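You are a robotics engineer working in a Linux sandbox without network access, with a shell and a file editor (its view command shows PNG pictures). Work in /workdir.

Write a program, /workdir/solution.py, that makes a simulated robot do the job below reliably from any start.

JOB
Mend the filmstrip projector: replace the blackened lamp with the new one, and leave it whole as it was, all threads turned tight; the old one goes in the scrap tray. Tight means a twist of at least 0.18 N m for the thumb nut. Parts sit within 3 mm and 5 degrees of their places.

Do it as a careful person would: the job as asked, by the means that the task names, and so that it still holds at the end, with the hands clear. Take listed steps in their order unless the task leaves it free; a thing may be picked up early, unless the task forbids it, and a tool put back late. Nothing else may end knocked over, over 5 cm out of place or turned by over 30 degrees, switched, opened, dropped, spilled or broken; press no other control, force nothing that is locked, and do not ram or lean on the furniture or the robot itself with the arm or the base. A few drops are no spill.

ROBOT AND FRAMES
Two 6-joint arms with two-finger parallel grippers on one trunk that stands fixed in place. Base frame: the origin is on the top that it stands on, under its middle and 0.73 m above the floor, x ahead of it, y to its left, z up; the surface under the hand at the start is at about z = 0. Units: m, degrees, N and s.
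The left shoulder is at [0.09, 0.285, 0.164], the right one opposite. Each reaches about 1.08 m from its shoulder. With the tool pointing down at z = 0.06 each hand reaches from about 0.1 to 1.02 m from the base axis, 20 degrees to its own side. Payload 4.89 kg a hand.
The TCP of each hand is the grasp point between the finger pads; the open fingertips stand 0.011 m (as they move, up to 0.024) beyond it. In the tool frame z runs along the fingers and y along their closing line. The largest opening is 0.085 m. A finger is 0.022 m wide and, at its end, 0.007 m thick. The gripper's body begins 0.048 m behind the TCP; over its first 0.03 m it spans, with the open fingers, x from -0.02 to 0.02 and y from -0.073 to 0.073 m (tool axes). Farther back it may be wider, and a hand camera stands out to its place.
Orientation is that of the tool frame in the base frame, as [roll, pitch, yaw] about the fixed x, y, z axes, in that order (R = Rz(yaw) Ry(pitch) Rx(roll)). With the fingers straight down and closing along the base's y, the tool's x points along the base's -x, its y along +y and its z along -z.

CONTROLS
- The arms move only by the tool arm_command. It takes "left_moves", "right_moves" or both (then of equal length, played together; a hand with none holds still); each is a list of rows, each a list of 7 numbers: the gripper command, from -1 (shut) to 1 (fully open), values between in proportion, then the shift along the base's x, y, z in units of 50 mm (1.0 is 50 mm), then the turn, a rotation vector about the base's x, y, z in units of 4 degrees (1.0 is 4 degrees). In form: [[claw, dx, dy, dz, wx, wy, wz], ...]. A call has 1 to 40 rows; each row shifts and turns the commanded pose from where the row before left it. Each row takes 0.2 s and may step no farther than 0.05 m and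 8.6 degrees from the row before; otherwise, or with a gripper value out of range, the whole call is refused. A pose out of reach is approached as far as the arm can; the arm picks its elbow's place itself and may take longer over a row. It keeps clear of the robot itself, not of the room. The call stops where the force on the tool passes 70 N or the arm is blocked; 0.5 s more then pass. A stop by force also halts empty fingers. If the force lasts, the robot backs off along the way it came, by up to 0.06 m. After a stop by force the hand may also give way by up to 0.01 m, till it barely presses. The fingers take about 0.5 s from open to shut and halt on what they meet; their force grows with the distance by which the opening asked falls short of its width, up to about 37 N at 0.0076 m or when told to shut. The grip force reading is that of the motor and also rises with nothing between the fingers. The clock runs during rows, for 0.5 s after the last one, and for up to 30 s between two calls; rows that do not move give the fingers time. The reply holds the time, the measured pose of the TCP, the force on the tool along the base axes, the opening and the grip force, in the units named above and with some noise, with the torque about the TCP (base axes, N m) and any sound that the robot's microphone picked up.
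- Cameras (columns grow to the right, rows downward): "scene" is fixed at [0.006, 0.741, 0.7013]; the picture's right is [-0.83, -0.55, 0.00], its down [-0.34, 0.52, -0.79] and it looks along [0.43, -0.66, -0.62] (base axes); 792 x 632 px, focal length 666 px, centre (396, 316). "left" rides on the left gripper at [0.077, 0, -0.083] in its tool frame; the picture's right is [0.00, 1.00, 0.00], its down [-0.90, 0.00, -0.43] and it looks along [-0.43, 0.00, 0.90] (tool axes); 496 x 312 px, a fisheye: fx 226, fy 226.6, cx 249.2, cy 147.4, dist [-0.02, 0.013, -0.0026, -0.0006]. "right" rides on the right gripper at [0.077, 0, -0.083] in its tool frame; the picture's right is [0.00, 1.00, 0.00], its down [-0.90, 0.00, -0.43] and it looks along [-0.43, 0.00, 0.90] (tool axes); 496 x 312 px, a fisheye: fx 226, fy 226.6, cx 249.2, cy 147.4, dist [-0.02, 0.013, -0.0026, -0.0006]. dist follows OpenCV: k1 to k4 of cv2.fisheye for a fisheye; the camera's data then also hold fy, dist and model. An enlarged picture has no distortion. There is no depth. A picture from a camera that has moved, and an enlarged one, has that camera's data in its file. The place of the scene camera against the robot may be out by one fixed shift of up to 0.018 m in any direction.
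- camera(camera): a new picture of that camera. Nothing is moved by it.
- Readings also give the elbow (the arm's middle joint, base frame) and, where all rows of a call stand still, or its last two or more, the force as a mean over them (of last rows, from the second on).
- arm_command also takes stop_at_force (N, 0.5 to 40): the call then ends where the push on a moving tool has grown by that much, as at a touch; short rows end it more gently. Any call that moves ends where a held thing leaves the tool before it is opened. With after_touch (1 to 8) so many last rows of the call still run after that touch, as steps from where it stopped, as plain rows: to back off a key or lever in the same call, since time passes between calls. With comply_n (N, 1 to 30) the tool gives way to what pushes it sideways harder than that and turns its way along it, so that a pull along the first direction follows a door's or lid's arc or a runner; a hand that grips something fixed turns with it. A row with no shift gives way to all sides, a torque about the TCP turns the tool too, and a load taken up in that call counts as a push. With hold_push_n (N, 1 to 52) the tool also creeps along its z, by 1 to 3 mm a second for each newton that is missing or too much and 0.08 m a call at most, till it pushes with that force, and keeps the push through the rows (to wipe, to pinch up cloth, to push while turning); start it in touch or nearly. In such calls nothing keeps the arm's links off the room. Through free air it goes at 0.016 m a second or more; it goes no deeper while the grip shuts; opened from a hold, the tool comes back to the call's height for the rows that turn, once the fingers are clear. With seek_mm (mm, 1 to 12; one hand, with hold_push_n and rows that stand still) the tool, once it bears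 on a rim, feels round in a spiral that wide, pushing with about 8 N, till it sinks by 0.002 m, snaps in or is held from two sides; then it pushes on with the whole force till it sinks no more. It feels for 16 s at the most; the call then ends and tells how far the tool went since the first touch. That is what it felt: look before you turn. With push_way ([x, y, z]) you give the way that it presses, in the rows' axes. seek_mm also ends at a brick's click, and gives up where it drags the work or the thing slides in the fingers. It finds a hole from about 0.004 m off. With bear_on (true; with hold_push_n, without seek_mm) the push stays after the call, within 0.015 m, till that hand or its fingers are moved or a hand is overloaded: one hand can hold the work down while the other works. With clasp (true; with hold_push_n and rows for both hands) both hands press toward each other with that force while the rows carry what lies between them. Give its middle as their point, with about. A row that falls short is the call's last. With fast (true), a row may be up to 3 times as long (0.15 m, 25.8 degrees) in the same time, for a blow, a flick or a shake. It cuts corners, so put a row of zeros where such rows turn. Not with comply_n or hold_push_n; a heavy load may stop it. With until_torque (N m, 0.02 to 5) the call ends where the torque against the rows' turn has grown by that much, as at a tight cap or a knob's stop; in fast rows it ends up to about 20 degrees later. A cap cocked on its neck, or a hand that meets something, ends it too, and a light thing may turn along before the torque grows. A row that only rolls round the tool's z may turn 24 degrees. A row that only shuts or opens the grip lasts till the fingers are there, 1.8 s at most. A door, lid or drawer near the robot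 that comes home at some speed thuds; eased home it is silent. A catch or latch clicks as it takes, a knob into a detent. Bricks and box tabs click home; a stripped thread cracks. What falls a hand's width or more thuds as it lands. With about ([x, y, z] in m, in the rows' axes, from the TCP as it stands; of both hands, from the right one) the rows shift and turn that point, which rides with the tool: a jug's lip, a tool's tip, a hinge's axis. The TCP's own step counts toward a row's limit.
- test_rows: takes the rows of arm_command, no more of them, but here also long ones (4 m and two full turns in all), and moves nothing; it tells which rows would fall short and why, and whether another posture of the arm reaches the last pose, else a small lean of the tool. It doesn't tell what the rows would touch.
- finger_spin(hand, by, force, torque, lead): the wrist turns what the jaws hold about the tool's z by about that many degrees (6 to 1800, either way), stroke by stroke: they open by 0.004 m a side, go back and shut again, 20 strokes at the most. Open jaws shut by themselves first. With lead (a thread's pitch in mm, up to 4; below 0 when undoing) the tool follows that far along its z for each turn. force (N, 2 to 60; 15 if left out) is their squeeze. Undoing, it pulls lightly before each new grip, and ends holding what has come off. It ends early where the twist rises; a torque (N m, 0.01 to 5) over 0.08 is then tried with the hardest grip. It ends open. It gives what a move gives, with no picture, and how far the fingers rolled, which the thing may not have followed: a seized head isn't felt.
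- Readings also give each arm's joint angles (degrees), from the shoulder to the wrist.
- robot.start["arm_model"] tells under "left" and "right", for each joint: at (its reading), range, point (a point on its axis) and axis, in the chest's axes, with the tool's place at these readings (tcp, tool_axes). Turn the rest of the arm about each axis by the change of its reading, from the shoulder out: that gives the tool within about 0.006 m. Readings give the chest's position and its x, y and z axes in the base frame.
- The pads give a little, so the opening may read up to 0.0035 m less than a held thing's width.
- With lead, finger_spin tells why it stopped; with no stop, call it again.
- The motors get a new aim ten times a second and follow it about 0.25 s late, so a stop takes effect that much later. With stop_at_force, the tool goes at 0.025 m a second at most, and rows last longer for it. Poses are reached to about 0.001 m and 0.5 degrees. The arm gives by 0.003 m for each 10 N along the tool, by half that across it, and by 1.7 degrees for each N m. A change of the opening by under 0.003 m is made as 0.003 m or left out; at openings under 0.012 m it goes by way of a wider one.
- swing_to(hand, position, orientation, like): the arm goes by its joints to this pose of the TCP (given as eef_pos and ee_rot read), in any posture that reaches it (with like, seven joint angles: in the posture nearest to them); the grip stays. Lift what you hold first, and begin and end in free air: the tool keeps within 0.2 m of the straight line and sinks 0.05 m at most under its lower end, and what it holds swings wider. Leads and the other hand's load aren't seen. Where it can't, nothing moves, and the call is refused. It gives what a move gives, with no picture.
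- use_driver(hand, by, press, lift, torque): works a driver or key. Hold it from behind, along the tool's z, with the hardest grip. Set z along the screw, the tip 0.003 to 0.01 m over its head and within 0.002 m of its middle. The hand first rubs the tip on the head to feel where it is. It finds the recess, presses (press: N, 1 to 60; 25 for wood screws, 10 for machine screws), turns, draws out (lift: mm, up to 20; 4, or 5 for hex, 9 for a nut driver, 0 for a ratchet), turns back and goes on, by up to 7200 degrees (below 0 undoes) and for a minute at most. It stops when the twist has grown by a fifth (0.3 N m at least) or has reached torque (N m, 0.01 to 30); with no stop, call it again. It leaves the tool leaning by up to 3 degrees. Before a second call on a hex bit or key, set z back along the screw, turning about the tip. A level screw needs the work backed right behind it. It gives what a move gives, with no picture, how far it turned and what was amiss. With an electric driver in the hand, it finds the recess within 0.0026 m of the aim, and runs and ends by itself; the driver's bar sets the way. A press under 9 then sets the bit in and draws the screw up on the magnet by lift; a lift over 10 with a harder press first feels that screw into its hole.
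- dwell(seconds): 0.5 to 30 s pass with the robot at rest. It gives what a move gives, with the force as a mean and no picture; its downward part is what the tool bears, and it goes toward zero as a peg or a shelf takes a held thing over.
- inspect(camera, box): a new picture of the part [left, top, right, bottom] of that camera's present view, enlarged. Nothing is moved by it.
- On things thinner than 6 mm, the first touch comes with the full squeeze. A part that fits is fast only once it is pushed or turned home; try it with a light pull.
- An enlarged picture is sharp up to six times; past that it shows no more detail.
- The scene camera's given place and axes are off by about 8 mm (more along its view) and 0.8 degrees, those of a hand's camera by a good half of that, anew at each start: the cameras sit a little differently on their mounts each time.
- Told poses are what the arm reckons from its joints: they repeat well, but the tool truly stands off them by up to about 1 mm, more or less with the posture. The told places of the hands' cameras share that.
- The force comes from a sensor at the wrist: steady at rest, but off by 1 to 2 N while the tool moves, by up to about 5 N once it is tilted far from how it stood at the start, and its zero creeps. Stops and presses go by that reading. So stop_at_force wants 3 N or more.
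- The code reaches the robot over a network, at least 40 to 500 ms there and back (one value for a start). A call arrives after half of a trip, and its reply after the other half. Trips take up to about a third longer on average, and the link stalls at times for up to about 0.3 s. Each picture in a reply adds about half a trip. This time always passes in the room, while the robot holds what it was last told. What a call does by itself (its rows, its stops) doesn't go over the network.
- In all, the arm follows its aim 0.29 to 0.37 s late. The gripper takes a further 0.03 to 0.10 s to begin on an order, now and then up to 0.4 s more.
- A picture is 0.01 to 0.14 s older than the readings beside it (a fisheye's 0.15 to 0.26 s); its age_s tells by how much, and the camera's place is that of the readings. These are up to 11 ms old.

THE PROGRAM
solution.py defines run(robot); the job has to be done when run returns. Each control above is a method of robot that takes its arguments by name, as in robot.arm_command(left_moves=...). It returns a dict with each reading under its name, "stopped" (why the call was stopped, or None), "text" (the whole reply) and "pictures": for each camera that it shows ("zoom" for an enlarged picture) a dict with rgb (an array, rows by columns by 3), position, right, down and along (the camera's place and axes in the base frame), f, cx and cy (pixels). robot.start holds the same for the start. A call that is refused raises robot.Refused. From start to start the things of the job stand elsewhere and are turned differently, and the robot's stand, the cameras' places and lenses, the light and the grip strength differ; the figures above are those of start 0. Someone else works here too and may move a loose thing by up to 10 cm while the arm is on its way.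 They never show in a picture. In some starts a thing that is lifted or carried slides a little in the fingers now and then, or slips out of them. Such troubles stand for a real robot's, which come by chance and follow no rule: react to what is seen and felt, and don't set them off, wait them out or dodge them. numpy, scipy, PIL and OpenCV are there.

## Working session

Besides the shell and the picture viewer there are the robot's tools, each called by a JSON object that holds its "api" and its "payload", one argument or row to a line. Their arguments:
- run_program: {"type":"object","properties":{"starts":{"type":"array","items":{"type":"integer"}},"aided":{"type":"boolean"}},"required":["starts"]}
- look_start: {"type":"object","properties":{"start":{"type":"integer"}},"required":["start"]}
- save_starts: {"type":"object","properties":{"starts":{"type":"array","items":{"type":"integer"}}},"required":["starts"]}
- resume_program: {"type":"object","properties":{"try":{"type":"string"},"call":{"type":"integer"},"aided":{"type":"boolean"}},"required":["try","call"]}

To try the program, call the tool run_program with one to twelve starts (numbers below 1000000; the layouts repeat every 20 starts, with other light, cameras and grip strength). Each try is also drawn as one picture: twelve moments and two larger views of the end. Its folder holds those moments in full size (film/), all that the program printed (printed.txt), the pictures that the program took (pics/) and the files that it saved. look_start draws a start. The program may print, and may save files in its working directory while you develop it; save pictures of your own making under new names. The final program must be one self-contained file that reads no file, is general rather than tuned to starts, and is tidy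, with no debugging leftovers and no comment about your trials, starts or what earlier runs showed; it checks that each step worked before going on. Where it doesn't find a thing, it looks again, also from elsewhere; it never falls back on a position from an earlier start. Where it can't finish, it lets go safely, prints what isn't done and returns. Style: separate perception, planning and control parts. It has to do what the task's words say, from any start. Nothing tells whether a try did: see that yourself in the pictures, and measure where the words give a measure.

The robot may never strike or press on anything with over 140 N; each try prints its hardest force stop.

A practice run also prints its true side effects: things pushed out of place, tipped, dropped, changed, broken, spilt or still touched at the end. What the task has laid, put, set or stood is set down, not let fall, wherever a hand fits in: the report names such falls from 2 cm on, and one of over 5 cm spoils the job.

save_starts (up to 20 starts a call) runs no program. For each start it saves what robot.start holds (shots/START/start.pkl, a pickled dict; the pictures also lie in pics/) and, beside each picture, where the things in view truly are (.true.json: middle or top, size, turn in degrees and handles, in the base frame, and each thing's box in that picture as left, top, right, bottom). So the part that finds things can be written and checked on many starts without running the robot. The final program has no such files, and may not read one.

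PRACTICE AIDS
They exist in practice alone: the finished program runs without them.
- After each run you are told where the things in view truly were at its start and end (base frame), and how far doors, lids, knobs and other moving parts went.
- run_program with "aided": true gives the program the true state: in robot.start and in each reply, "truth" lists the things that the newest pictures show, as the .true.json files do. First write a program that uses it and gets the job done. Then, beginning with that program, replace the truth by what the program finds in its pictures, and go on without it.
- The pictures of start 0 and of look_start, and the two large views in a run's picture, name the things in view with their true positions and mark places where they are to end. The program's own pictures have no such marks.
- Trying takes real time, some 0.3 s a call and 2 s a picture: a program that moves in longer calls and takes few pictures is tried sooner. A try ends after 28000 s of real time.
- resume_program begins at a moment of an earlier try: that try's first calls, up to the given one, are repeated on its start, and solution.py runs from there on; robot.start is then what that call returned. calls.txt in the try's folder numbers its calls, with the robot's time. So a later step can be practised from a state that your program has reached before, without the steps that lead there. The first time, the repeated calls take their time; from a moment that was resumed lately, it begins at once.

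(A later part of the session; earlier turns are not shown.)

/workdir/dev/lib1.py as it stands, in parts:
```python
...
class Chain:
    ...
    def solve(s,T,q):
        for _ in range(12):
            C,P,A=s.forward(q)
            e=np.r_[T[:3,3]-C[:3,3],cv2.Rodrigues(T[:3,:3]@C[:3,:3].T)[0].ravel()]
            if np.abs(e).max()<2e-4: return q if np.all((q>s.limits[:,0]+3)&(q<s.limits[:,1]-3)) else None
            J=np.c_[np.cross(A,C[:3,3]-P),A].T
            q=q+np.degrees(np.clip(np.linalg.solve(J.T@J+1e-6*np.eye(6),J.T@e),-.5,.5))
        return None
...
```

```bash
cd /workdir && cat > src/a_geometry.py <<'EOF'
"""Replace the blackened lamp of a filmstrip projector with the new one.

The left arm does the work and looks with its own camera. Lengths are in metres, angles in
degrees, and poses are 4 x 4 matrices in the base frame unless a name says otherwise.
"""
import itertools
from dataclasses import dataclass

import cv2
import numpy as np
from numpy.linalg import inv, norm
from scipy import ndimage
from scipy.spatial.transform import Rotation


class Failure(Exception):
    """A step did not work."""


# ==================================================================================================
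# Geometry
# ==================================================================================================

def turn(x=0.0, y=0.0, z=0.0):
    """The pose that turns by a rotation vector."""
    pose = np.eye(4)
    pose[:3, :3] = cv2.Rodrigues(np.radians([x, y, z], dtype=float))[0]
    return pose


def shift(x=0.0, y=0.0, z=0.0):
    pose = np.eye(4)
    pose[:3, 3] = x, y, z
    return pose


def place(pose):
    return pose[:3, 3]


def carry(pose, points):
    return np.asarray(points) @ pose[:3, :3].T + place(pose)


def turned(pose, rotation):
    """The pose turned about its own origin by a rotation given in the outer frame."""
    return shift(*place(pose)) @ rotation @ shift(*-place(pose)) @ pose


def rotation_between(start, end):
    return Rotation.from_matrix(end[:3, :3] @ start[:3, :3].T).as_rotvec(degrees=True)


def swing(start, end):
    """The rotation vector that takes one unit vector to another by the shortest way."""
    axis = np.cross(start, end)
    return axis / max(norm(axis), 1e-12) * np.degrees(np.arctan2(norm(axis), np.dot(start, end)))


def unit(vectors):
    return vectors / np.maximum(norm(vectors, axis=-1, keepdims=True), 1e-12)


def heading(vector):
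    return np.degrees(np.arctan2(vector[1], vector[0]))


def tilt(pose):
    return np.degrees(np.arccos(np.clip(pose[2, 2], -1, 1)))


def grid(xs, ys, z=0.0):
    x, y = np.meshgrid(xs, ys, indexing="ij")
    return np.stack([x, y, np.full_like(x, z)], -1)


def line(start, end, step=0.001):
    """Points along a straight edge, each with the edge's direction."""
    start, end = np.asarray(start, float), np.asarray(end, float)
    count = int(np.clip(norm(end - start) / step, 2, 100))
    points = start + np.outer((np.arange(count) + 0.5) / count, end - start)
    return np.c_[points, np.tile(unit(end - start), (count, 1))]


def polygon(corners):
    return np.vstack([line(a, b) for a, b in zip(corners, np.roll(corners, -1, 0))])


def rectangle(x0, x1, y0, y1, z):
    return polygon([(x0, y0, z), (x1, y0, z), (x1, y1, z), (x0, y1, z)])


def circle(radius, z, x=0.0, y=0.0):
    angle = np.linspace(0, 2 * np.pi, int(max(24, 6000 * radius)), endpoint=False)
    c, s = np.cos(angle), np.sin(angle)
    return np.c_[x + radius * c, y + radius * s, z + 0 * c, -s, c, 0 * c]


def moved(pose, samples):
    """Points with directions (n x 6) in the outer frame."""
    return np.c_[carry(pose, samples[:, :3]), samples[:, 3:] @ pose[:3, :3].T]


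def outer_distance(gaps):
    return norm(np.maximum(gaps, 0), axis=-1) + np.minimum(gaps.max(-1), 0)


class Block:
    """A box between two corners."""

    def __init__(self, x0, x1, y0, y1, z0, z1):
        self.low, self.high = np.array([x0, y0, z0]), np.array([x1, y1, z1])
        posts = [line((x, y, z0), (x, y, z1)) for x in (x0, x1) for y in (y0, y1)]
        self.edges = np.vstack([rectangle(x0, x1, y0, y1, z) for z in (z0, z1)] + posts)
        self.skin = np.empty((0, 6))

    def distance(self, points):
        return outer_distance(np.maximum(self.low - points, points - self.high))


class Round:
    """A body of revolution about an upright axis, from a list of (height, radius)."""

    def __init__(self, *profile, x=0.0, y=0.0):
        self.heights, self.radii = np.array(profile, float).T
        self.axis = np.array([x, y])
        ends = [circle(r, z, x, y) for z, r in (profile[0], profile[-1]) if r > 0]
        self.edges = np.vstack(ends)
        side = np.vstack([line((r0, 0, z0), (r1, 0, z1))
                          for (z0, r0), (z1, r1) in zip(profile, profile[1:])])
        side[:, 3:] = np.cross([0, 1, 0], side[:, 3:])
        self.skin = np.vstack([moved(shift(x, y) @ turn(z=a), side) for a in range(0, 360, 5)])

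    def distance(self, points):
        z = points[..., 2]
        out = norm(points[..., :2] - self.axis, axis=-1) - np.interp(z, self.heights, self.radii)
        along = np.maximum(self.heights[0] - z, z - self.heights[-1])
        return outer_distance(np.stack([out, along], -1))


class Shape:
    """Solids whose edges show in a picture, marks drawn on them, and solids that only take room."""

    def __init__(self, solids=(), marks=(), bulk=()):
        self.solids = [*solids, *bulk]
        self.edges = np.vstack([np.empty((0, 6)), *(s.edges for s in solids), *marks])
        self.skin = np.vstack([np.empty((0, 6)), *(s.skin for s in solids)])
        self.hull = np.vstack([solid.edges[::5, :3] for solid in self.solids])
        self.middle = (self.hull.min(0) + self.hull.max(0)) / 2
        self.radius = norm(self.hull - self.middle, axis=1).max()

    def distance(self, points):
        return np.min([solid.distance(points) for solid in self.solids], axis=0)

    def outline(self, eye):
        """Edges and rims as they run for an eye in the shape's frame, hidden ones included."""
        sight = unit(eye - self.skin[:, :3])
        rim = np.abs(np.sum(sight * self.skin[:, 3:], 1)) < 0.045
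        rims = np.c_[self.skin[rim, :3], np.cross(sight[rim], self.skin[rim, 3:])]
        return np.vstack([self.edges, rims])


@dataclass
class Body:
    shape: Shape
    pose: np.ndarray

    @property
    def middle(self):
        return carry(self.pose, self.shape.middle)

    def distance(self, points):
        return self.shape.distance(carry(inv(self.pose), points))


EOF
cat > dev/cal0.py <<'EOF'
import sys,pickle,glob,numpy as np,cv2
exec(open('/workdir/src/a_geometry.py').read())
p,l=pickle.load(open('/workdir/runs/009_start2/014_cal.pkl','rb'))
def ortho(p,c,half,z,res):
    xs=np.arange(-half,half,res)
    P=grid(c[0]+xs,c[1]+xs,z)
    d=P-p['position']; zz=d@p['along']
    u=p['cx']+p['f']*(d@p['right'])/zz; v=p['cy']+p['f']*(d@p['down'])/zz
    return cv2.remap(p['rgb'],u.astype('f4'),v.astype('f4'),cv2.INTER_CUBIC)
im=ortho(p,(0.33,0.11),0.075,0.134,0.000125)[:,:,::-1].copy()
for k in range(0,1200,80):
    cv2.line(im,(k,0),(k,10),(0,255,255),1); cv2.line(im,(0,k),(10,k),(0,255,255),1)
cv2.imwrite('/workdir/pics/a.png',im)
EOF
python3 dev/cal0.py
```

```text
(no output)
```

View /workdir/pics/a.png

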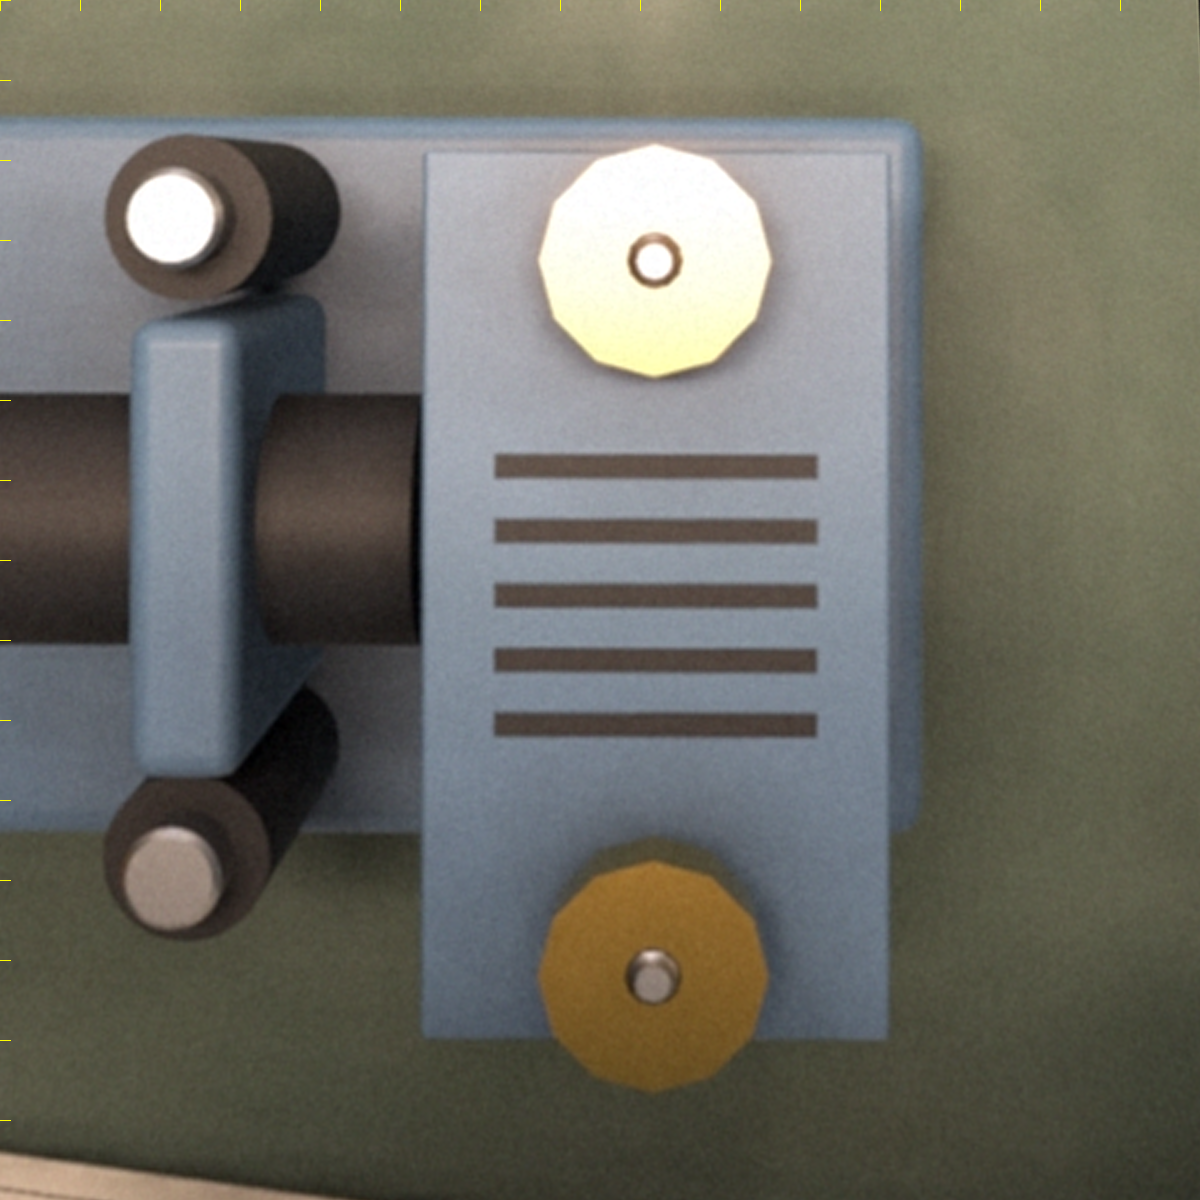

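```bash
cd /workdir && cat > src/b_models.py <<'EOF'
# ==================================================================================================
# Models
# ==================================================================================================

FULL_OPENING = 0.085


def fingertip(opening):
    """How far the fingertips stand beyond the TCP."""
    return 0.0245 - 0.0135 * (opening / FULL_OPENING) ** 2.6


def hand_shape(opening):
    """Fingers, their links, the gripper's body and the camera, in the tool frame."""
    tip, gap = fingertip(opening), opening / 2
    sides = [(0.011, gap, gap + 0.008, tip - 0.020, tip),
             (0.013, gap, gap + 0.016, tip - 0.040, tip - 0.020),
             (0.020, max(gap - 0.02, 0), gap + 0.032, tip - 0.062, tip - 0.040)]
    fingers = [Block(-x, x, *sorted((sign * y0, sign * y1)), z0, z1)
               for x, y0, y1, z0, z1 in sides for sign in (-1, 1)]
    return Shape(fingers + [Block(-0.020, 0.020, -0.073, 0.073, -0.078, -0.048),
                            Block(-0.038, 0.038, -0.066, 0.066, -0.160, -0.078)])


POST = 0.042
HOOD_HEIGHT = 0.104
SLOTS = [rectangle(x - 0.0015, x + 0.0015, -0.02, 0.02, HOOD_HEIGHT) for x in 0.008 * np.arange(-2, 3)]
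HOOD = Shape([Block(-0.055, 0.055, -0.029, 0.029, 0, HOOD_HEIGHT)], SLOTS)
NUT = Shape([Round((0.004, 0.0132), (0.014, 0.0132))], [circle(0.0032, 0.014)])


EOF
cat > src/c_perception.py <<'EOF'
# ==================================================================================================
# Perception
# ==================================================================================================

def camera_pose(picture):
    pose = shift(*picture["position"])
    axes = np.array([picture["right"], picture["down"], picture["along"]]).T
    pose[:3, :3] = Rotation.from_matrix(axes).as_matrix()
    return pose


def nudge(values):
    """The pose for a shift in millimetres and a rotation vector."""
    return shift(*np.asarray(values[:3]) / 1000) @ turn(*values[3:6])


def sample(image, pixels):
    flat = pixels.reshape(-1, pixels.shape[-2], 2).astype(np.float32)
    found = cv2.remap(image, flat, None, cv2.INTER_LINEAR, borderMode=cv2.BORDER_REPLICATE)
    return found.reshape(pixels.shape[:-1] + image.shape[2:])


class View:
    """A picture, where it was taken from, and the bodies that may stand in the way."""

    def __init__(self, picture, correction, blockers=()):
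        self.lens = {key: picture[key] for key in ("f", "fy", "cx", "cy", "dist") if key in picture}
        self.camera = camera_pose(picture) @ correction
        self.blockers = list(blockers)
        self.rgb = cv2.GaussianBlur(picture["rgb"].astype(np.float32), (0, 0), 1.0)
        self.size = np.array(self.rgb.shape[1::-1])
        self.dx = cv2.Sobel(self.rgb, cv2.CV_32F, 1, 0) / 8
        self.dy = cv2.Sobel(self.rgb, cv2.CV_32F, 0, 1) / 8
        self.grain = 1.0 + 1.5 * np.median(np.sqrt((self.dx ** 2 + self.dy ** 2).sum(-1)))

    @property
    def eye(self):
        return place(self.camera)

    def project(self, points):
        local = carry(inv(self.camera), points)
        flat = local[..., :2] / np.maximum(local[..., 2:], 1e-4)
        if "dist" in self.lens:
            angle = np.arctan(norm(flat, axis=-1, keepdims=True))
            flat = unit(flat) * angle * np.polyval([*self.lens["dist"][::-1], 1], angle ** 2)
        focal = self.lens["f"], self.lens.get("fy", self.lens["f"])
        return flat * focal + (self.lens["cx"], self.lens["cy"])

    def pixel_size(self, point):
        return norm(point - self.eye) / self.lens["f"]

    def shows(self, points, bodies=()):
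        """Which points lie in the picture with none of the bodies or blockers before them."""
        pixels = self.project(points)
        seen = np.all((pixels > 4) & (pixels < self.size - 5), -1)
        ways = unit(self.eye - points)
        for body in (*bodies, *self.blockers):
            reach = np.sum((body.middle - points) * ways, -1)
            near = seen & (norm(points + reach[..., None] * ways - body.middle, axis=-1) < body.shape.radius)
            starts, rays = points[near], ways[near]
            clear, gone = np.ones(len(starts), bool), np.full(len(starts), 0.0006)
            for _ in range(22):
                gap = body.distance(starts + gone[:, None] * rays)
                clear &= gap > -0.0002
                gone += np.clip(gap, 0.0002 + 0.1 * np.minimum(gone, 0.015), 1)
            seen[near] = clear
        return seen & (points[..., 2] > -0.004)

    def outline(self, body, spacing=4):
        """The body's visible edge points in its own frame, and the edges' normals in the picture."""
        local = body.shape.outline(carry(inv(body.pose), self.eye))
        world = moved(body.pose, local)
        pixels = self.project(world[:, :3])
        along = unit(self.project(world[:, :3] + 1e-4 * world[:, 3:]) - pixels)
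        seen = np.flatnonzero(self.shows(world[:, :3], [body]))
        _, first = np.unique(pixels[seen] // spacing, axis=0, return_index=True)
        keep = seen[first]
        return local[keep, :3], along[keep, ::-1] * (1, -1)

    def edge_offsets(self, pixels, normals, reach):
        """How far the nearest clear edge lies along each normal, and how clear it is (0 to 1)."""
        steps = np.arange(-reach - 1, reach + 1.1, 0.5)
        spots = pixels[:, None] + steps[:, None] * normals[:, None]
        dx, dy = sample(self.dx, spots), sample(self.dy, spots)
        nx, ny = normals[:, None, :1], normals[:, None, 1:]
        across, along = norm(dx * nx + dy * ny, axis=-1), norm(dy * nx - dx * ny, axis=-1)
        before, here, after = across[:, :-2], across[:, 1:-1], across[:, 2:]
        clarity = np.maximum(across ** 2 - 3 * along ** 2, 0) / (across ** 2 + self.grain ** 2)
        clarity = clarity[:, 1:-1] * ((here >= before) & (here > after))
        merit = clarity * here ** 0.3 * np.exp(-(steps[1:-1] / reach) ** 2)
        best = np.arange(len(pixels)), merit.argmax(1)
        bend = np.minimum(before - 2 * here + after, -1e-6)[best]
        return steps[1:-1][best[1]] + np.clip(0.25 * (before - after)[best] / bend, -0.3, 0.3), clarity[best]


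@dataclass
class Fit:
    values: np.ndarray
    support: float
    points: int


def fit_edges(views, shapes, placing, spread, reaches=(8, 5, 3, 2)):
    """Find the values for which the shapes' outlines lie on the edges in the views.

    placing(values, view) gives the shapes' poses, and spread tells how far from zero each value
    may be expected.
    """
    spread = np.asarray(spread, float)
    values = np.zeros(len(spread))

    def pixels_at(trial):
        return np.vstack([view.project(carry(pose, points))
                          for view, outlines in zip(views, seen)
                          for pose, (points, _) in zip(placing(trial, view), outlines)])

    for reach in reaches:
        seen = [[view.outline(Body(shape, pose)) for shape, pose in zip(shapes, placing(values, view))]
                for view in views]
        normals = np.vstack([normal for outlines in seen for _, normal in outlines])
        counts = [sum(len(points) for points, _ in outlines) for outlines in seen]
        if min(counts) < 12:
            return Fit(values, 0.0, 0)
        ends = np.cumsum(counts)[:-1]
        for _ in range(2):
            pixels = pixels_at(values)
            found = [view.edge_offsets(p, n, reach)
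                     for view, p, n in zip(views, np.split(pixels, ends), np.split(normals, ends))]
            offsets, clarity = np.hstack(found)
            slopes = np.stack([np.sum((pixels_at(values + 0.01 * way) - pixels) * normals, 1) / 0.01
                               for way in np.eye(len(values))], 1)
            change = np.zeros(len(values))
            for width in np.array([1, 0.6, 0.35, 0.25, 0.25]) * reach:
                weights = 0.25 * clarity / (1 + ((offsets - slopes @ change) / width) ** 2) ** 2
                change = np.linalg.solve(slopes.T @ (weights[:, None] * slopes) + np.diag(spread ** -2),
                                         slopes.T @ (weights * offsets) - values / spread ** 2)
            values = values + change
    support = np.mean(clarity * np.exp(-((offsets - slopes @ change) / 1.5) ** 2))
    return Fit(values, float(support), len(offsets))


EOF
cat > dev/pl.py <<'EOF'
import sys,pickle,glob,time,os,numpy as np,cv2
np.set_printoptions(precision=4,suppress=True,linewidth=200)
for f in sorted(glob.glob('/workdir/src/*.py')): exec(compile(open(f).read(),f,'exec'))
def toolpose(l,h='left'):
    T=shift(*l[h+'_eef_pos']); T[:3,:3]=Rotation.from_euler('xyz',l[h+'_ee_rot'],degrees=True).as_matrix(); return T
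def load(f,corr=np.eye(4),extra=()):
    p,l=pickle.load(open(f,'rb'))
    v=View(p,corr,[Body(hand_shape(l['left_grip_width']),toolpose(l)),*extra]); v.raw=p['rgb']; v.l=l; v.tool=toolpose(l); v.pic=p
    return v
def draw(v,bodies,scale=2,im=None,col=(0,255,0)):
    if im is None: im=cv2.resize(v.raw[:,:,::-1],None,fx=scale,fy=scale,interpolation=cv2.INTER_CUBIC)
    for b in bodies:
        P,n=v.outline(b)
        for u in v.project(carry(b.pose,P)): cv2.circle(im,tuple(int(round(((a+0.5)*scale-0.5)*16)) for a in u),16,col,-1,cv2.LINE_AA,4)
    return im
def tile(ims,cols,out='/workdir/pics/a.png',W=None):
    if W: ims=[cv2.resize(i,(W,int(W*i.shape[0]/i.shape[1])),interpolation=cv2.INTER_AREA) for i in ims]
    H=max(i.shape[0] for i in ims); Wd=max(i.shape[1] for i in ims)
    ims=[cv2.copyMakeBorder(i,0,H-i.shape[0],0,Wd-i.shape[1],cv2.BORDER_CONSTANT) for i in ims]
    while len(ims)%cols: ims.append(np.zeros_like(ims[0]))
    cv2.imwrite(out,np.vstack([np.hstack(ims[i:i+cols]) for i in range(0,len(ims),cols)]))
EOF
cat > dev/cal1.py <<'EOF'
exec(open('/workdir/dev/pl.py').read())
TOP=Shape(marks=SLOTS+[rectangle(-0.055,0.055,-0.029,0.029,HOOD_HEIGHT)],bulk=[Block(-0.055, 0.055, -0.029, 0.029, 0, HOOD_HEIGHT)])
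out={}
for s in range(10):
    fs=sorted(glob.glob(f'/workdir/runs/009_start{s}/*_cal.pkl'))
    H0=shift(0.33,0.12,0.03)
    vs=[load(f,extra=[Body(NUT,H0@shift(x,0,0.104)) for x in(-POST,POST)]) for f in fs]
    t=time.time()
    # per view coarse
    per=[]
    for v in vs:
        P,n=v.outline(Body(TOP,H0)); best=(-1,None)
        for dx in np.arange(-10,10.1,1.0):
            for dy in np.arange(-10,10.1,1.0):
                o,c=v.edge_offsets(v.project(carry(shift(dx/1e3,dy/1e3)@H0,P[::3])),n[::3],3)
                if c.mean()>best[0]: best=(c.mean(),(dx,dy))
        H=shift(*np.array(best[1])/1e3)@H0
        r=fit_edges([v],[TOP],lambda x,v:[H@shift(0,0,.104)@nudge(x)@shift(0,0,-.104)],[5,5,5,1,1,2])
        per.append(H@shift(0,0,.104)@nudge(r.values)); 
    from scipy.optimize import least_squares
    C=np.array([[x,y,0] for x in(-.05,.05) for y in(-.03,.03)])
    def res(x):
        T=H0@shift(0,0,.104)@nudge([*x[6:9],0,0,x[9]])
        return np.r_[np.concatenate([(carry(v.camera@nudge(x[:6])@inv(v.camera)@p,C)-carry(T,C)).ravel()*1e3 for v,p in zip(vs,per)]),x[:3]/20,x[3:6]/2]
    x0=least_squares(res,np.zeros(10)).x
    def placing(x,v):
        x=x+x0
        return [v.camera@inv(nudge(x[:6]))@inv(v.camera)@H0@nudge([*x[6:9],0,0,x[9]])]
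    r=fit_edges(vs,[TOP],placing,[5,5,5,.6,.6,.6,10,10,5,5],(5,3,2))
    x=r.values+x0
    print(s,'x0',x0.round(2),'\n   x',x.round(2),'sup %.2f'%r.support,'t %.1f'%(time.time()-t))
    out[s]=nudge(x[:6])
    for f in fs:
        v=load(f,out[s],vs[0].blockers[1:]); H=H0@nudge([*x[6:9],0,0,x[9]])
        r=fit_edges([v],[TOP],lambda x,v:[H@shift(0,0,.104)@nudge(x)@shift(0,0,-.104)],[5,5,5,.1,.1,2],(5,3,2))
        print('      ',r.values.round(2),'%.2f'%r.support)
pickle.dump(out,open('/workdir/dev/corr.pkl','wb'))
EOF
python3 dev/cal1.py
```

```text
0 x0 [-0.09  0.33  3.17  0.5  -0.15 -0.04  0.18  0.68 -2.   -0.05] 
   x [ 0.06 -0.21  3.32  0.35 -0.19 -0.16  0.15  0.71 -1.84  0.08] sup 0.83 t 1.2
       [ 0.14  0.08 -0.17  0.   -0.01 -0.07] 0.85
       [-0.08 -0.01 -0.39  0.01  0.01  0.03] 0.84
       [-0.01 -0.14 -0.01 -0.01  0.   -0.05] 0.88
       [ 0.14 -0.06 -0.69  0.   -0.01  0.18] 0.87
1 x0 [ 1.39 -2.61  2.03 -0.02  0.16 -0.79  0.13 -0.04 -0.51  0.4 ] 
   x [ 1.38 -3.4   1.87 -0.25  0.2  -0.9   0.06  0.21  0.04  0.53] sup 0.81 t 1.1
       [ 0.16  0.12 -0.33  0.   -0.02 -0.03] 0.88
       [-0.   -0.03  0.03  0.01  0.    0.04] 0.89
       [-0.   -0.72 -0.18 -0.02  0.01 -0.12] 0.91
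       [ 0.12 -0.07 -0.58  0.   -0.01  0.02] 0.89
2 x0 [ 3.37  0.21  3.26 -0.01 -0.09 -0.03  0.25 -0.21 -1.34 -0.15] 
   x [ 3.51 -0.13  2.82 -0.19 -0.13 -0.01  0.3  -0.17 -0.53 -0.19] sup 0.85 t 1.1
       [-0.08  0.05  0.22  0.   -0.01 -0.06] 0.85
       [-0.05 -0.06 -0.2   0.01  0.    0.  ] 0.86
       [ 0.01 -0.05  0.01 -0.02  0.   -0.03] 0.89
       [ 0.19 -0.11 -0.92  0.   -0.01  0.22] 0.89
3 x0 [-0.16 -3.66  0.87  0.09  0.03 -0.07 -0.07  0.31 -1.22 -0.03] 
   x [-0.08 -3.67  0.94  0.05  0.02 -0.26 -0.12  0.41 -0.99  0.15] sup 0.86 t 1.1
       [ 0.16  0.04 -0.48 -0.   -0.01 -0.08] 0.86
       [ 0.02 -0.3  -0.01  0.02  0.02  0.07] 0.87
       [ 0.05  0.03  0.17 -0.02  0.   -0.03] 0.91
       [ 0.1  -0.06 -0.51  0.   -0.01  0.12] 0.91
4 x0 [ 2.37  2.49 -2.01 -0.12  0.15  0.1  -0.28  0.27 -0.24 -0.04] 
   x [ 2.39  1.89 -2.12 -0.3   0.16  0.2  -0.26  0.36  0.12 -0.13] sup 0.85 t 1.1
       [-0.02  0.06  0.12  0.   -0.01 -0.1 ] 0.87
       [-0.05 -0.04 -0.18  0.01  0.01  0.04] 0.89
       [-0.01 -0.22 -0.2  -0.02  0.   -0.08] 0.90
       [ 0.12 -0.06 -0.58  0.   -0.02  0.14] 0.89
5 x0 [ 0.67 -3.13  2.83  0.16 -0.49  0.19 -0.29 -0.2  -1.49 -0.14] 
   x [ 0.98 -3.39  2.84  0.07 -0.58  0.02 -0.36 -0.2  -1.17 -0.02] sup 0.87 t 1.1
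       [ 0.25  0.02 -0.34 -0.   -0.02 -0.01] 0.88
       [-0.06  0.07 -0.31  0.02  0.02  0.1 ] 0.89
       [ 0.02 -0.13  0.19 -0.02  0.01 -0.02] 0.91
       [ 0.12 -0.08 -0.53  0.   -0.01  0.13] 0.90
6 x0 [-3.75 -4.37  0.39  0.08 -0.17 -0.35  0.02  0.12 -0.7   0.32] 
   x [-3.64 -4.37 -0.14  0.   -0.2  -0.4  -0.01  0.12  0.17  0.31] sup 0.84 t 1.1
       [ 0.15 -0.01 -0.18  0.   -0.01  0.02] 0.86
       [-0.02  0.09 -0.11  0.01  0.    0.13] 0.87
       [-0.01 -0.07  0.02 -0.02  0.01 -0.1 ] 0.87
       [ 0.12 -0.1  -0.55  0.   -0.01  0.19] 0.89
7 x0 [-1.09 -1.78  4.14  0.16 -0.14  0.53 -0.33  0.38 -1.27  0.17] 
   x [-0.76 -2.28  4.41  0.03 -0.24  0.62 -0.42  0.36 -1.28  0.04] sup 0.87 t 1.1
       [ 0.26  0.02 -0.39 -0.   -0.02 -0.04] 0.88
       [-0.01  0.11  0.06  0.02  0.01  0.09] 0.88
       [ 0.01 -0.09  0.16 -0.02  0.01 -0.05] 0.92
       [ 0.08 -0.08 -0.48  0.   -0.02  0.13] 0.89
8 x0 [-1.15 -0.82 -2.67  0.08 -0.04  0.08 -0.1  -0.48 -0.4   0.16] 
   x [-1.17 -1.09 -2.67 -0.   -0.04  0.1  -0.17 -0.47 -0.38  0.16] sup 0.89 t 1.1
       [ 0.11 -0.06 -0.38  0.   -0.01 -0.05] 0.88
       [0.06 0.02 0.23 0.02 0.01 0.11] 0.89
       [ 0.05  0.05  0.21 -0.02  0.   -0.09] 0.91
       [ 0.06 -0.03 -0.33  0.   -0.02  0.11] 0.91
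9 x0 [-1.35 -2.43  0.14 -0.2  -0.2  -0.14  0.62  0.74 -0.1  -0.17] 
   x [-1.18 -2.48 -0.54 -0.32 -0.25 -0.18  0.62  0.74  1.02 -0.18] sup 0.85 t 1.1
       [ 0.08  0.01  0.01  0.   -0.02 -0.03] 0.86
       [-0.05  0.05 -0.3   0.02  0.    0.06] 0.86
       [-0.01 -0.06  0.02 -0.02 -0.    0.01] 0.89
       [ 0.21 -0.1  -0.99  0.   -0.01  0.17] 0.90
```

```bash
cd /workdir && cat > dev/dims.py <<'EOF'
exec(open('/workdir/dev/pl.py').read())
corr=pickle.load(open('/workdir/dev/corr.pkl','rb'))
P0=shift(0.3303,0.1198,-0.0005)
def model():
    pins=[r for x in(-.05,.05) for r in (Round((.03,.013),(.10,.013),x=x,y=-.055),Round((.10,.007),(.11,.007),x=x,y=-.055))]
    posts=[r for x in(-POST,POST) for r in (Round((.033,.005),(.112,.005),x=x),Round((.112,.003),(.149,.003),(.15,.002),x=x))]
    return Shape([Block(-.0625,.0625,-.155,.045,0,.03),Block(-.051,.051,-.025,.025,.03,.033),Block(-.035,.035,-.063,-.047,.03,.11),Round((.033,.018),(.04,.018)),Round((.04,.011),(.054,.011))]+pins+posts,bulk=[Block(-.02,.02,-.15,-.03,.058,.098)])
if __name__=='__main__':
    M=model()
    fs=['runs/009_start2/010_cal.pkl','runs/009_start2/012_cal.pkl','runs/009_start2/014_cal.pkl','runs/005_start2/037_open.pkl','runs/006_start2/034_lamp.pkl','runs/006_start2/025_chimheld.pkl']
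    ims=[]
    for f in fs:
        v=load(f,corr[2],[Body(HOOD,P0@shift(z=.03))] if 'cal' in f else [])
        ims.append(draw(v,[Body(M,P0)],scale=1.35))
    tile(ims,3)
EOF
python3 dev/dims.py; ls runs/005_start2/*.pkl runs/006_start2/*.pkl | head -30
```

```text
runs/005_start2/002_nutheld.pkl
runs/005_start2/003_sc.pkl
runs/005_start2/022_hood.pkl
runs/005_start2/023_sc.pkl
runs/005_start2/026_hoodheld.pkl
runs/005_start2/029_sc.pkl
runs/005_start2/035_sc.pkl
runs/005_start2/037_open.pkl
runs/006_start2/002_bar.pkl
runs/006_start2/005_barheld.pkl
runs/006_start2/007_sc.pkl
runs/006_start2/008_barheld.pkl
runs/006_start2/014_bar.pkl
runs/006_start2/017_chim.pkl
runs/006_start2/018_sc.pkl
runs/006_start2/021_chimheld.pkl
runs/006_start2/023_sc.pkl
runs/006_start2/025_chimheld.pkl
runs/006_start2/031_chim.pkl
runs/006_start2/034_lamp.pkl
runs/006_start2/035_sc.pkl
runs/006_start2/038_lampheld.pkl
runs/006_start2/044_sc.pkl
```

View /workdir/pics/a.png

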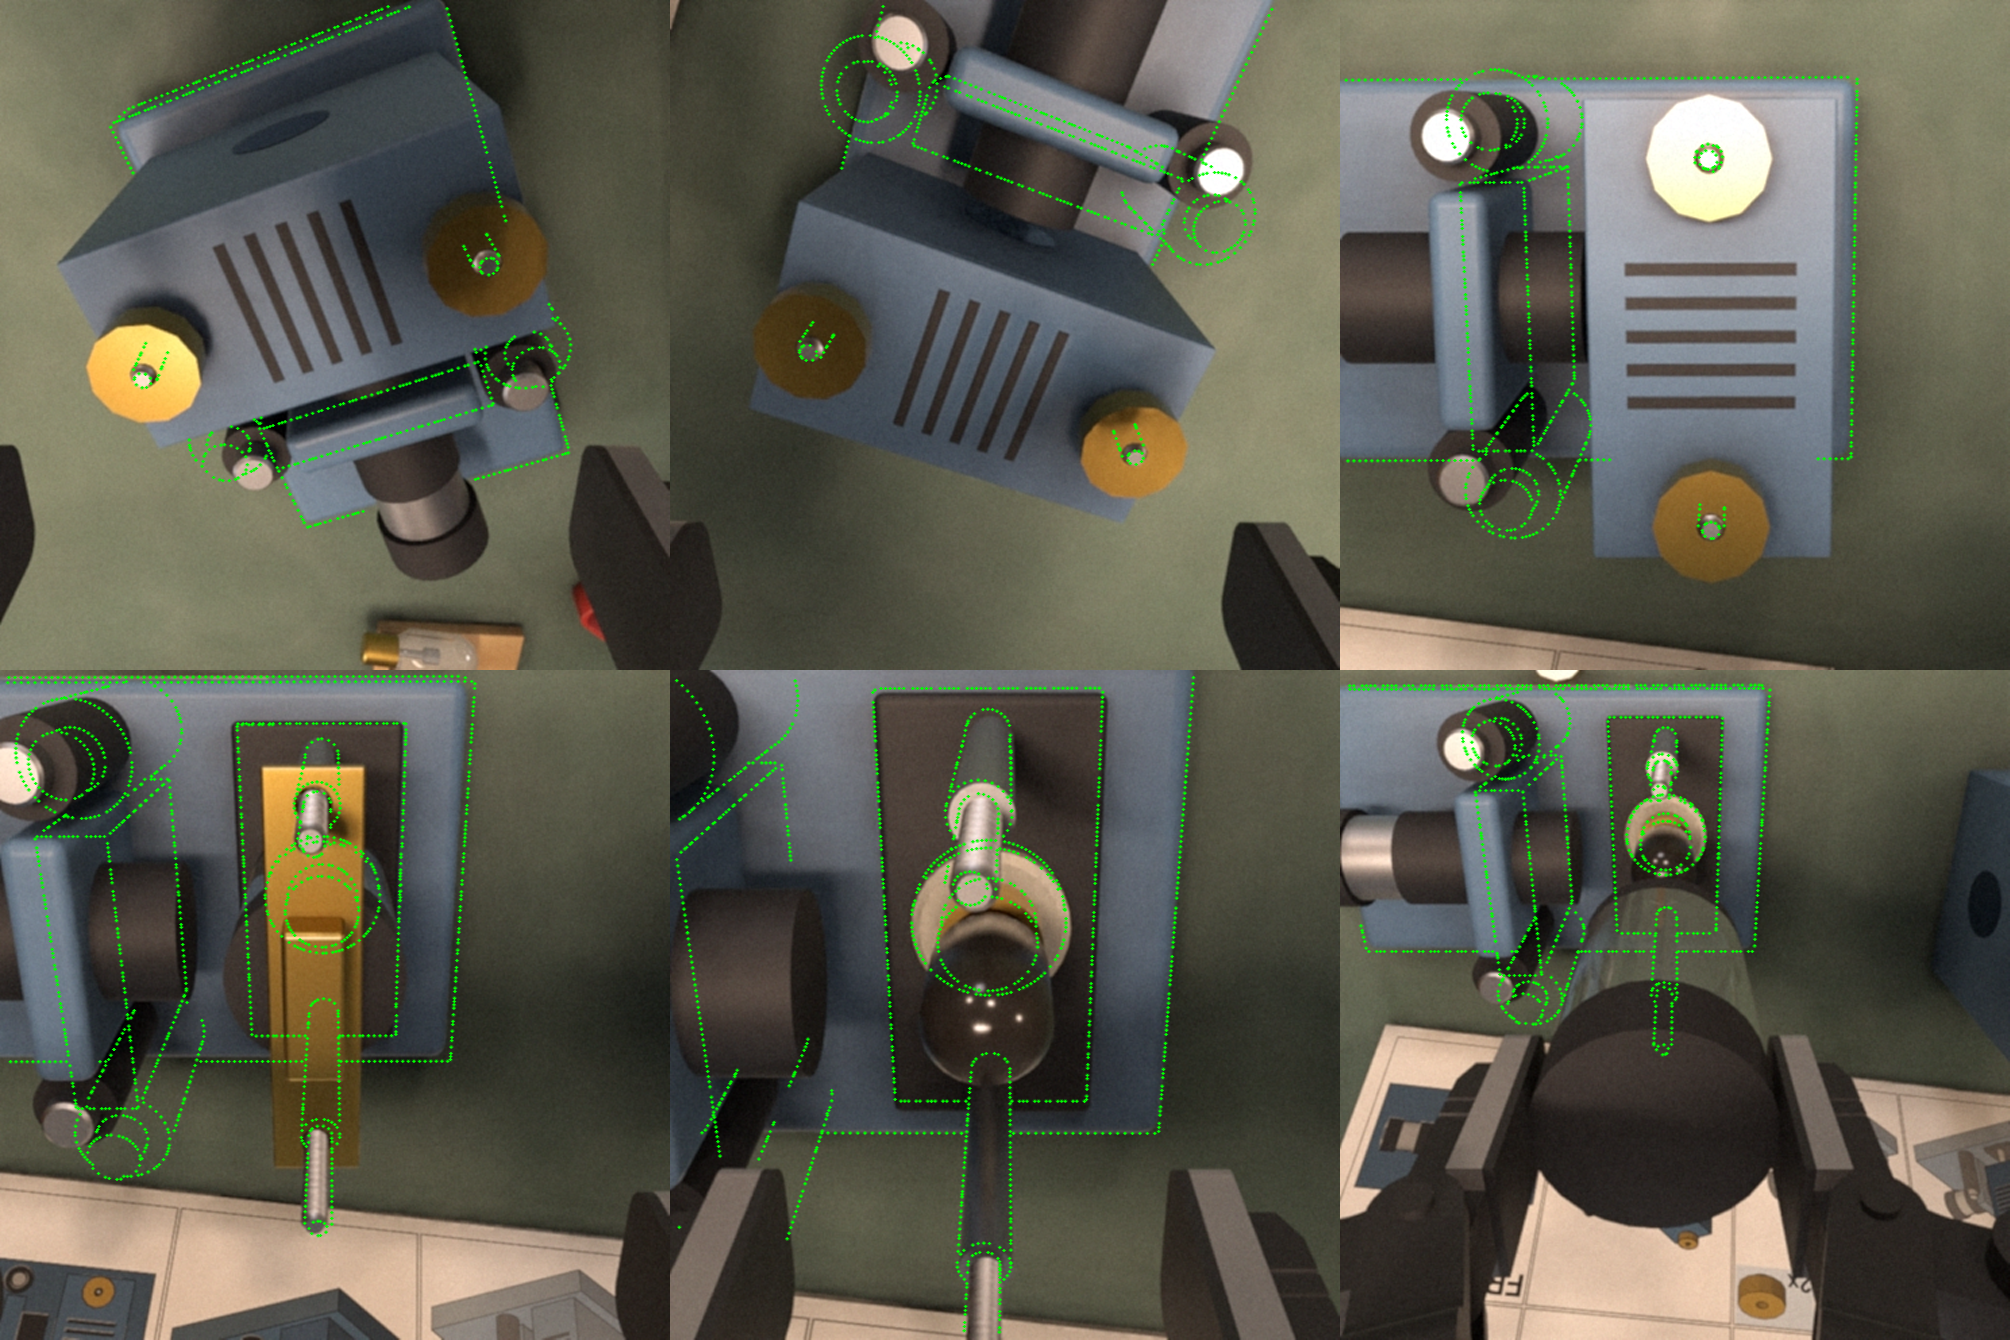

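```bash
cd /workdir && cat > dev/dimfit.py <<'EOF'
def dimfit(make,par,items,steps=(2,1,0.5,0.25),fixed=()):
    """items: (view, pose). par in mm"""
    par=dict(par)
    def score(p,reach):
        sh=make({k:v/1000 for k,v in p.items()}); tot=0;n=0
        for v,T in items:
            P,nn=v.outline(Body(sh,T))
            if len(P)==0: continue
            o,c=v.edge_offsets(v.project(carry(T,P)),nn,reach)
            tot+=np.sum(c*np.exp(-(o/reach*1.5)**2)); n+=len(P)
        return tot/max(n,1)
    for st in steps:
        reach=max(2,int(3*st)); best=score(par,reach)
        for rep in range(3):
            ch=False
            for k in par:
                if k in fixed: continue
                for sg in(1,-1):
                    while True:
                        q=dict(par); q[k]+=sg*st; s=score(q,reach)
                        if s>best+1e-4: best,par,ch=s,q,True
                        else: break
            if not ch: break
    print('%.2f'%best,par); return par
EOF
cat > dev/dims2.py <<'EOF'
exec(open('/workdir/dev/pl.py').read()); exec(open('/workdir/dev/dimfit.py').read())
corr=pickle.load(open('/workdir/dev/corr.pkl','rb'))
P0=shift(0.3303,0.1198,-0.0005)
cal=[(load(f,corr[2],[Body(HOOD,P0@shift(z=.03))]),P0) for f in sorted(glob.glob('runs/009_start2/*_cal.pkl'))]
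op=[(load(f,corr[2]),P0) for f in ['runs/005_start2/037_open.pkl','runs/006_start2/034_lamp.pkl','runs/006_start2/025_chimheld.pkl']]
dimfit(lambda p:Shape(marks=[circle(p['r'],p['z'],x,p['y']) for x in(-p['x'],p['x'])],bulk=[Block(0,.001,0,.001,0,.001)]),dict(r=6.5,z=108,x=46,y=-67),cal+op)
dimfit(lambda p:Shape([Round((.03,p['r']),(p['z'],p['r']),x=x,y=p['y']) for x in(-p['x'],p['x'])]),dict(r=12,z=98,x=46,y=-67),cal+op)
dimfit(lambda p:Shape([Block(-p['x'],p['x'],p['y0'],p['y1'],.03,p['z'])]),dict(x=32,y0=-72,y1=-58,z=107),cal+op)
dimfit(lambda p:Shape([Block(-p['x'],p['x'],-p['y'],p['y'],.03,p['z'])]),dict(x=51,y=25,z=35),op)
dimfit(lambda p:Shape([Block(-p['x'],p['x'],p['y0'],p['y1'],0,p['z'])]),dict(x=62.5,y0=-155,y1=45,z=29),cal+op)
dimfit(lambda p:Shape([Round((.036,p['r']),(p['z'],p['r']))]),dict(r=18,z=41),op[1:])
dimfit(lambda p:Shape([r for x in(-POST,POST) for r in (Round((.036,p['r']),(p['z'],p['r']),x=x),Round((p['z'],p['r2']),(p['t']-.001,p['r2']),(p['t'],p['r2']-.001),x=x))]),dict(r=5,z=112,r2=3,t=150),op[1:2]+[(load('runs/006_start2/017_chim.pkl',corr[2]),P0)])
EOF
time python3 dev/dims2.py
```

```text
0.61 {'r': 6.25, 'z': 102.0, 'x': 46.25, 'y': -68}
0.44 {'r': 12, 'z': 92, 'x': 46, 'y': -68}
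0.28 {'x': 30.5, 'y0': -70.75, 'y1': -58, 'z': 106.25}
0.48 {'x': 50.25, 'y': 24.5, 'z': 39.5}
0.46 {'x': 62.25, 'y0': -155, 'y1': 44, 'z': 27.5}
0.34 {'r': 18.25, 'z': 42}
0.33 {'r': 5, 'z': 113.25, 'r2': 3, 't': 151.25}
real	0m33.827s
user	0m33.921s
sys	0m0.072s
```

```bash
cd /workdir && grep -h "T " runs/006_start2/printed.txt runs/011_start2/printed.txt | grep "^   T" ; cat > dev/dims3.py <<'EOF'
exec(open('/workdir/dev/pl.py').read()); exec(open('/workdir/dev/dimfit.py').read())
corr=pickle.load(open('/workdir/dev/corr.pkl','rb'))
P0=shift(0.3303,0.1198,-0.0005)
def L(f): return load('runs/'+f+'.pkl',corr[2])
def posefit(v,sh,T,sp=(3,3,.5,.1,.1,3),re=(12,8,5,3,2)):
    r=fit_edges([v],[sh],lambda x,v:[T@nudge(x)],sp,re); print(r.values.round(2),'%.2f'%r.support); return T@nudge(r.values)
bar=lambda p:Shape([Block(-p['l'],p['l'],-p['w'],p['w'],0,p['t']),Block(-p['bl'],p['bl'],-.007,.007,p['t'],.017)],[circle(p['r'],p['t'],x) for x in(-POST,POST)])
pb=dict(l=50,w=11,t=3,bl=18,r=4)
mm=lambda p:{k:v/1000 for k,v in p.items()}
ims=[]
it=[(L('006_start2/014_bar'),shift(.19,.12,0)),(L('006_start2/002_bar'),P0@shift(z=.112)),(L('005_start2/037_open'),P0@shift(z=.112))]
for k in range(2):
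    it=[(v,posefit(v,bar(mm(pb)),T)) for v,T in it]; pb=dimfit(bar,pb,it,(1,.5,.25))
ims+=[draw(v,[Body(bar(mm(pb)),T)],1.1) for v,T in it[:2]]
ch=lambda p:Shape([Round((0,p['r']),(.075,p['r']))],[circle(p['r'],p['c']),circle(p['r'],p['f'])])
pc=dict(r=22,c=58,f=5)
it=[(L('006_start2/031_chim'),shift(.171,.02,0)),(L('006_start2/017_chim'),P0@shift(z=.036)),(L('006_start2/025_chimheld'),shift(.33,.12,.166))]
for k in range(2):
    it=[(v,posefit(v,ch(mm(pc)),T,(3,3,2,.1,.1,.01))) for v,T in it]; pc=dimfit(ch,pc,it,(2,1,.5,.25))
ims+=[draw(v,[Body(ch(mm(pc)),T)],1.1) for v,T in it]
la=lambda p:Shape([Round((0,p['rb']),(p['b'],p['rb'])),Round((p['b'],p['rb']),(p['s'],p['r']),(p['u'],p['r']),(p['v'],p['rv']),(.062,p['rt']))])
pl=dict(rb=8,b=18,s=24,r=12.3,u=52,v=59,rv=9,rt=3)
it=[(L('011_start2/015_pre'),shift(.341,-.09,.0123)@turn(y=-90)),(L('011_start2/027_stand'),shift(.311,-.089,0)),(L('011_start2/029_top'),shift(.311,-.089,0)),(L('010_start2/020_new'),shift(.292,-.143,.0223)@turn(z=-27)@turn(y=90)@shift(z=-.031))]
for k in range(2):
    it=[(v,posefit(v,la(mm(pl)),T,(3,3,3,3,3,.01),(20,12,8,5,3,2))) for v,T in it]; pl=dimfit(la,pl,it,(1,.5,.25))
ims+=[draw(v,[Body(la(mm(pl)),T)],1.1) for v,T in it]
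v=L('005_start2/002_nutheld'); T=posefit(v,NUT,v.tool@shift(z=.0235)@turn(x=180),(3,3,3,1,1,.01),(20,12,8,5,3,2)); print(inv(v.tool)@T); ims.append(draw(v,[Body(NUT,T)],1.1))
for f in('006_start2/005_barheld','005_start2/026_hoodheld'):
    v=L(f); b=v.blockers[0]; v.blockers=[]; ims.append(draw(v,[b],1.1))
tile(ims,4)
EOF
time python3 dev/dims3.py
```

```text
   T {'name': 'brass clamp bar', 'centre': [0.33, 0.12, 0.165], 'size': [0.022, 0.1, 0.017], 'yaw': -90.0, 'tilt': 0, 'foot_top_z': [0.156, 0.173]}
   T {'name': 'brass clamp bar', 'centre': [0.19, 0.12, 0.009], 'size': [0.022, 0.1, 0.017], 'yaw': -90.0, 'tilt': 0, 'foot_top_z': [0.0, 0.017]}
   T {'name': 'lamp chimney', 'centre': [0.329, 0.121, 0.153], 'size': [0.044, 0.044, 0.075], 'yaw': -90.0, 'tilt': 0, 'foot_top_z': [0.116, 0.191]}
   T {'name': 'blackened lamp', 'centre': [0.33, 0.12, 0.073], 'size': [0.025, 0.025, 0.062], 'yaw': -90.0, 'tilt': 0, 'foot_top_z': [0.042, 0.104]}
   T {'name': 'lamp chimney', 'centre': [0.171, 0.02, 0.038], 'size': [0.044, 0.044, 0.075], 'yaw': -90.0, 'tilt': 0, 'foot_top_z': [0.0, 0.075]}
   T {'name': 'blackened lamp', 'centre': [0.329, 0.12, 0.088], 'size': [0.025, 0.025, 0.062], 'yaw': -90.0, 'tilt': 0, 'foot_top_z': [0.057, 0.119]}
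   T new lamp [0.309, -0.084, 0.013] 88.0 90
   T new lamp [0.311, -0.089, 0.031] -168.0 0
   T new lamp [0.311, -0.089, 0.031] -167.0 0
   T new lamp [0.311, -0.089, 0.031] -167.0 0
[ 0.51 -0.1  -0.26  0.    0.01 -0.12] 0.56
[ 0.27  0.32 -0.03 -0.01 -0.01 -0.12] 0.53
[-0.13 -0.79 -0.11 -0.    0.   -0.15] 0.56
0.55 {'l': 50, 'w': 11, 't': 2.25, 'bl': 17.25, 'r': 4}
[ 0.02 -0.13 -0.    0.   -0.01  0.09] 0.65
[ 0.02 -0.01 -0.25 -0.   -0.    0.07] 0.57
[-0.3  -0.02 -0.06 -0.   -0.   -0.03] 0.63
0.58 {'l': 50, 'w': 11, 't': 2.0, 'bl': 17.25, 'r': 4.25}
[ 0.06 -0.08 -1.06  0.   -0.01 -0.  ] 0.77
[ 0.82 -0.14 -0.14  0.01 -0.02 -0.  ] 0.65
[-0.7   0.27 -0.9   0.   -0.01  0.  ] 0.56
0.69 {'r': 22, 'c': 58, 'f': 8}
[-0.05  0.02  0.05  0.01  0.   -0.  ] 0.81
[ 0.12 -0.01 -0.16  0.01 -0.03 -0.  ] 0.67
[ 0.   -0.   -0.02  0.   -0.    0.  ] 0.65
0.70 {'r': 22, 'c': 58.25, 'f': 7.75}
[-0.99  4.45  0.05 -1.97  3.58  0.  ] 0.70
[ 1.04 -0.63 -0.18  0.16 -0.01 -0.  ] 0.59
[-0.18 -0.34  2.01 -0.07 -0.89  0.  ] 0.56
[-0.28  1.37 -0.24  3.2  -1.16  0.  ] 0.64
0.66 {'rb': 8, 'b': 18, 's': 24.75, 'r': 12.3, 'u': 52, 'v': 59.75, 'rv': 8.5, 'rt': -2.0}
[-0.08  0.01  0.14  0.07  1.    0.  ] 0.75
[-0.07  0.01  0.04  0.02  0.06 -0.  ] 0.61
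[-0.11 -0.04  0.45 -0.08 -0.07  0.  ] 0.72
[-0.57 -0.12 -0.22 -0.02 -0.25  0.  ] 0.70
0.68 {'rb': 8, 'b': 18, 's': 24.75, 'r': 12.3, 'u': 52, 'v': 59.75, 'rv': 8.5, 'rt': -1.0}
[ 0.31  0.05 -0.46 -0.05  0.16 -0.  ] 0.58
[[ 1.     -0.      0.0027  0.0003]
 [ 0.     -1.     -0.0009 -0.    ]
 [ 0.0027  0.0009 -1.      0.024 ]
 [ 0.      0.      0.      1.    ]]
real	0m18.154s
user	0m18.201s
sys	0m0.124s
```

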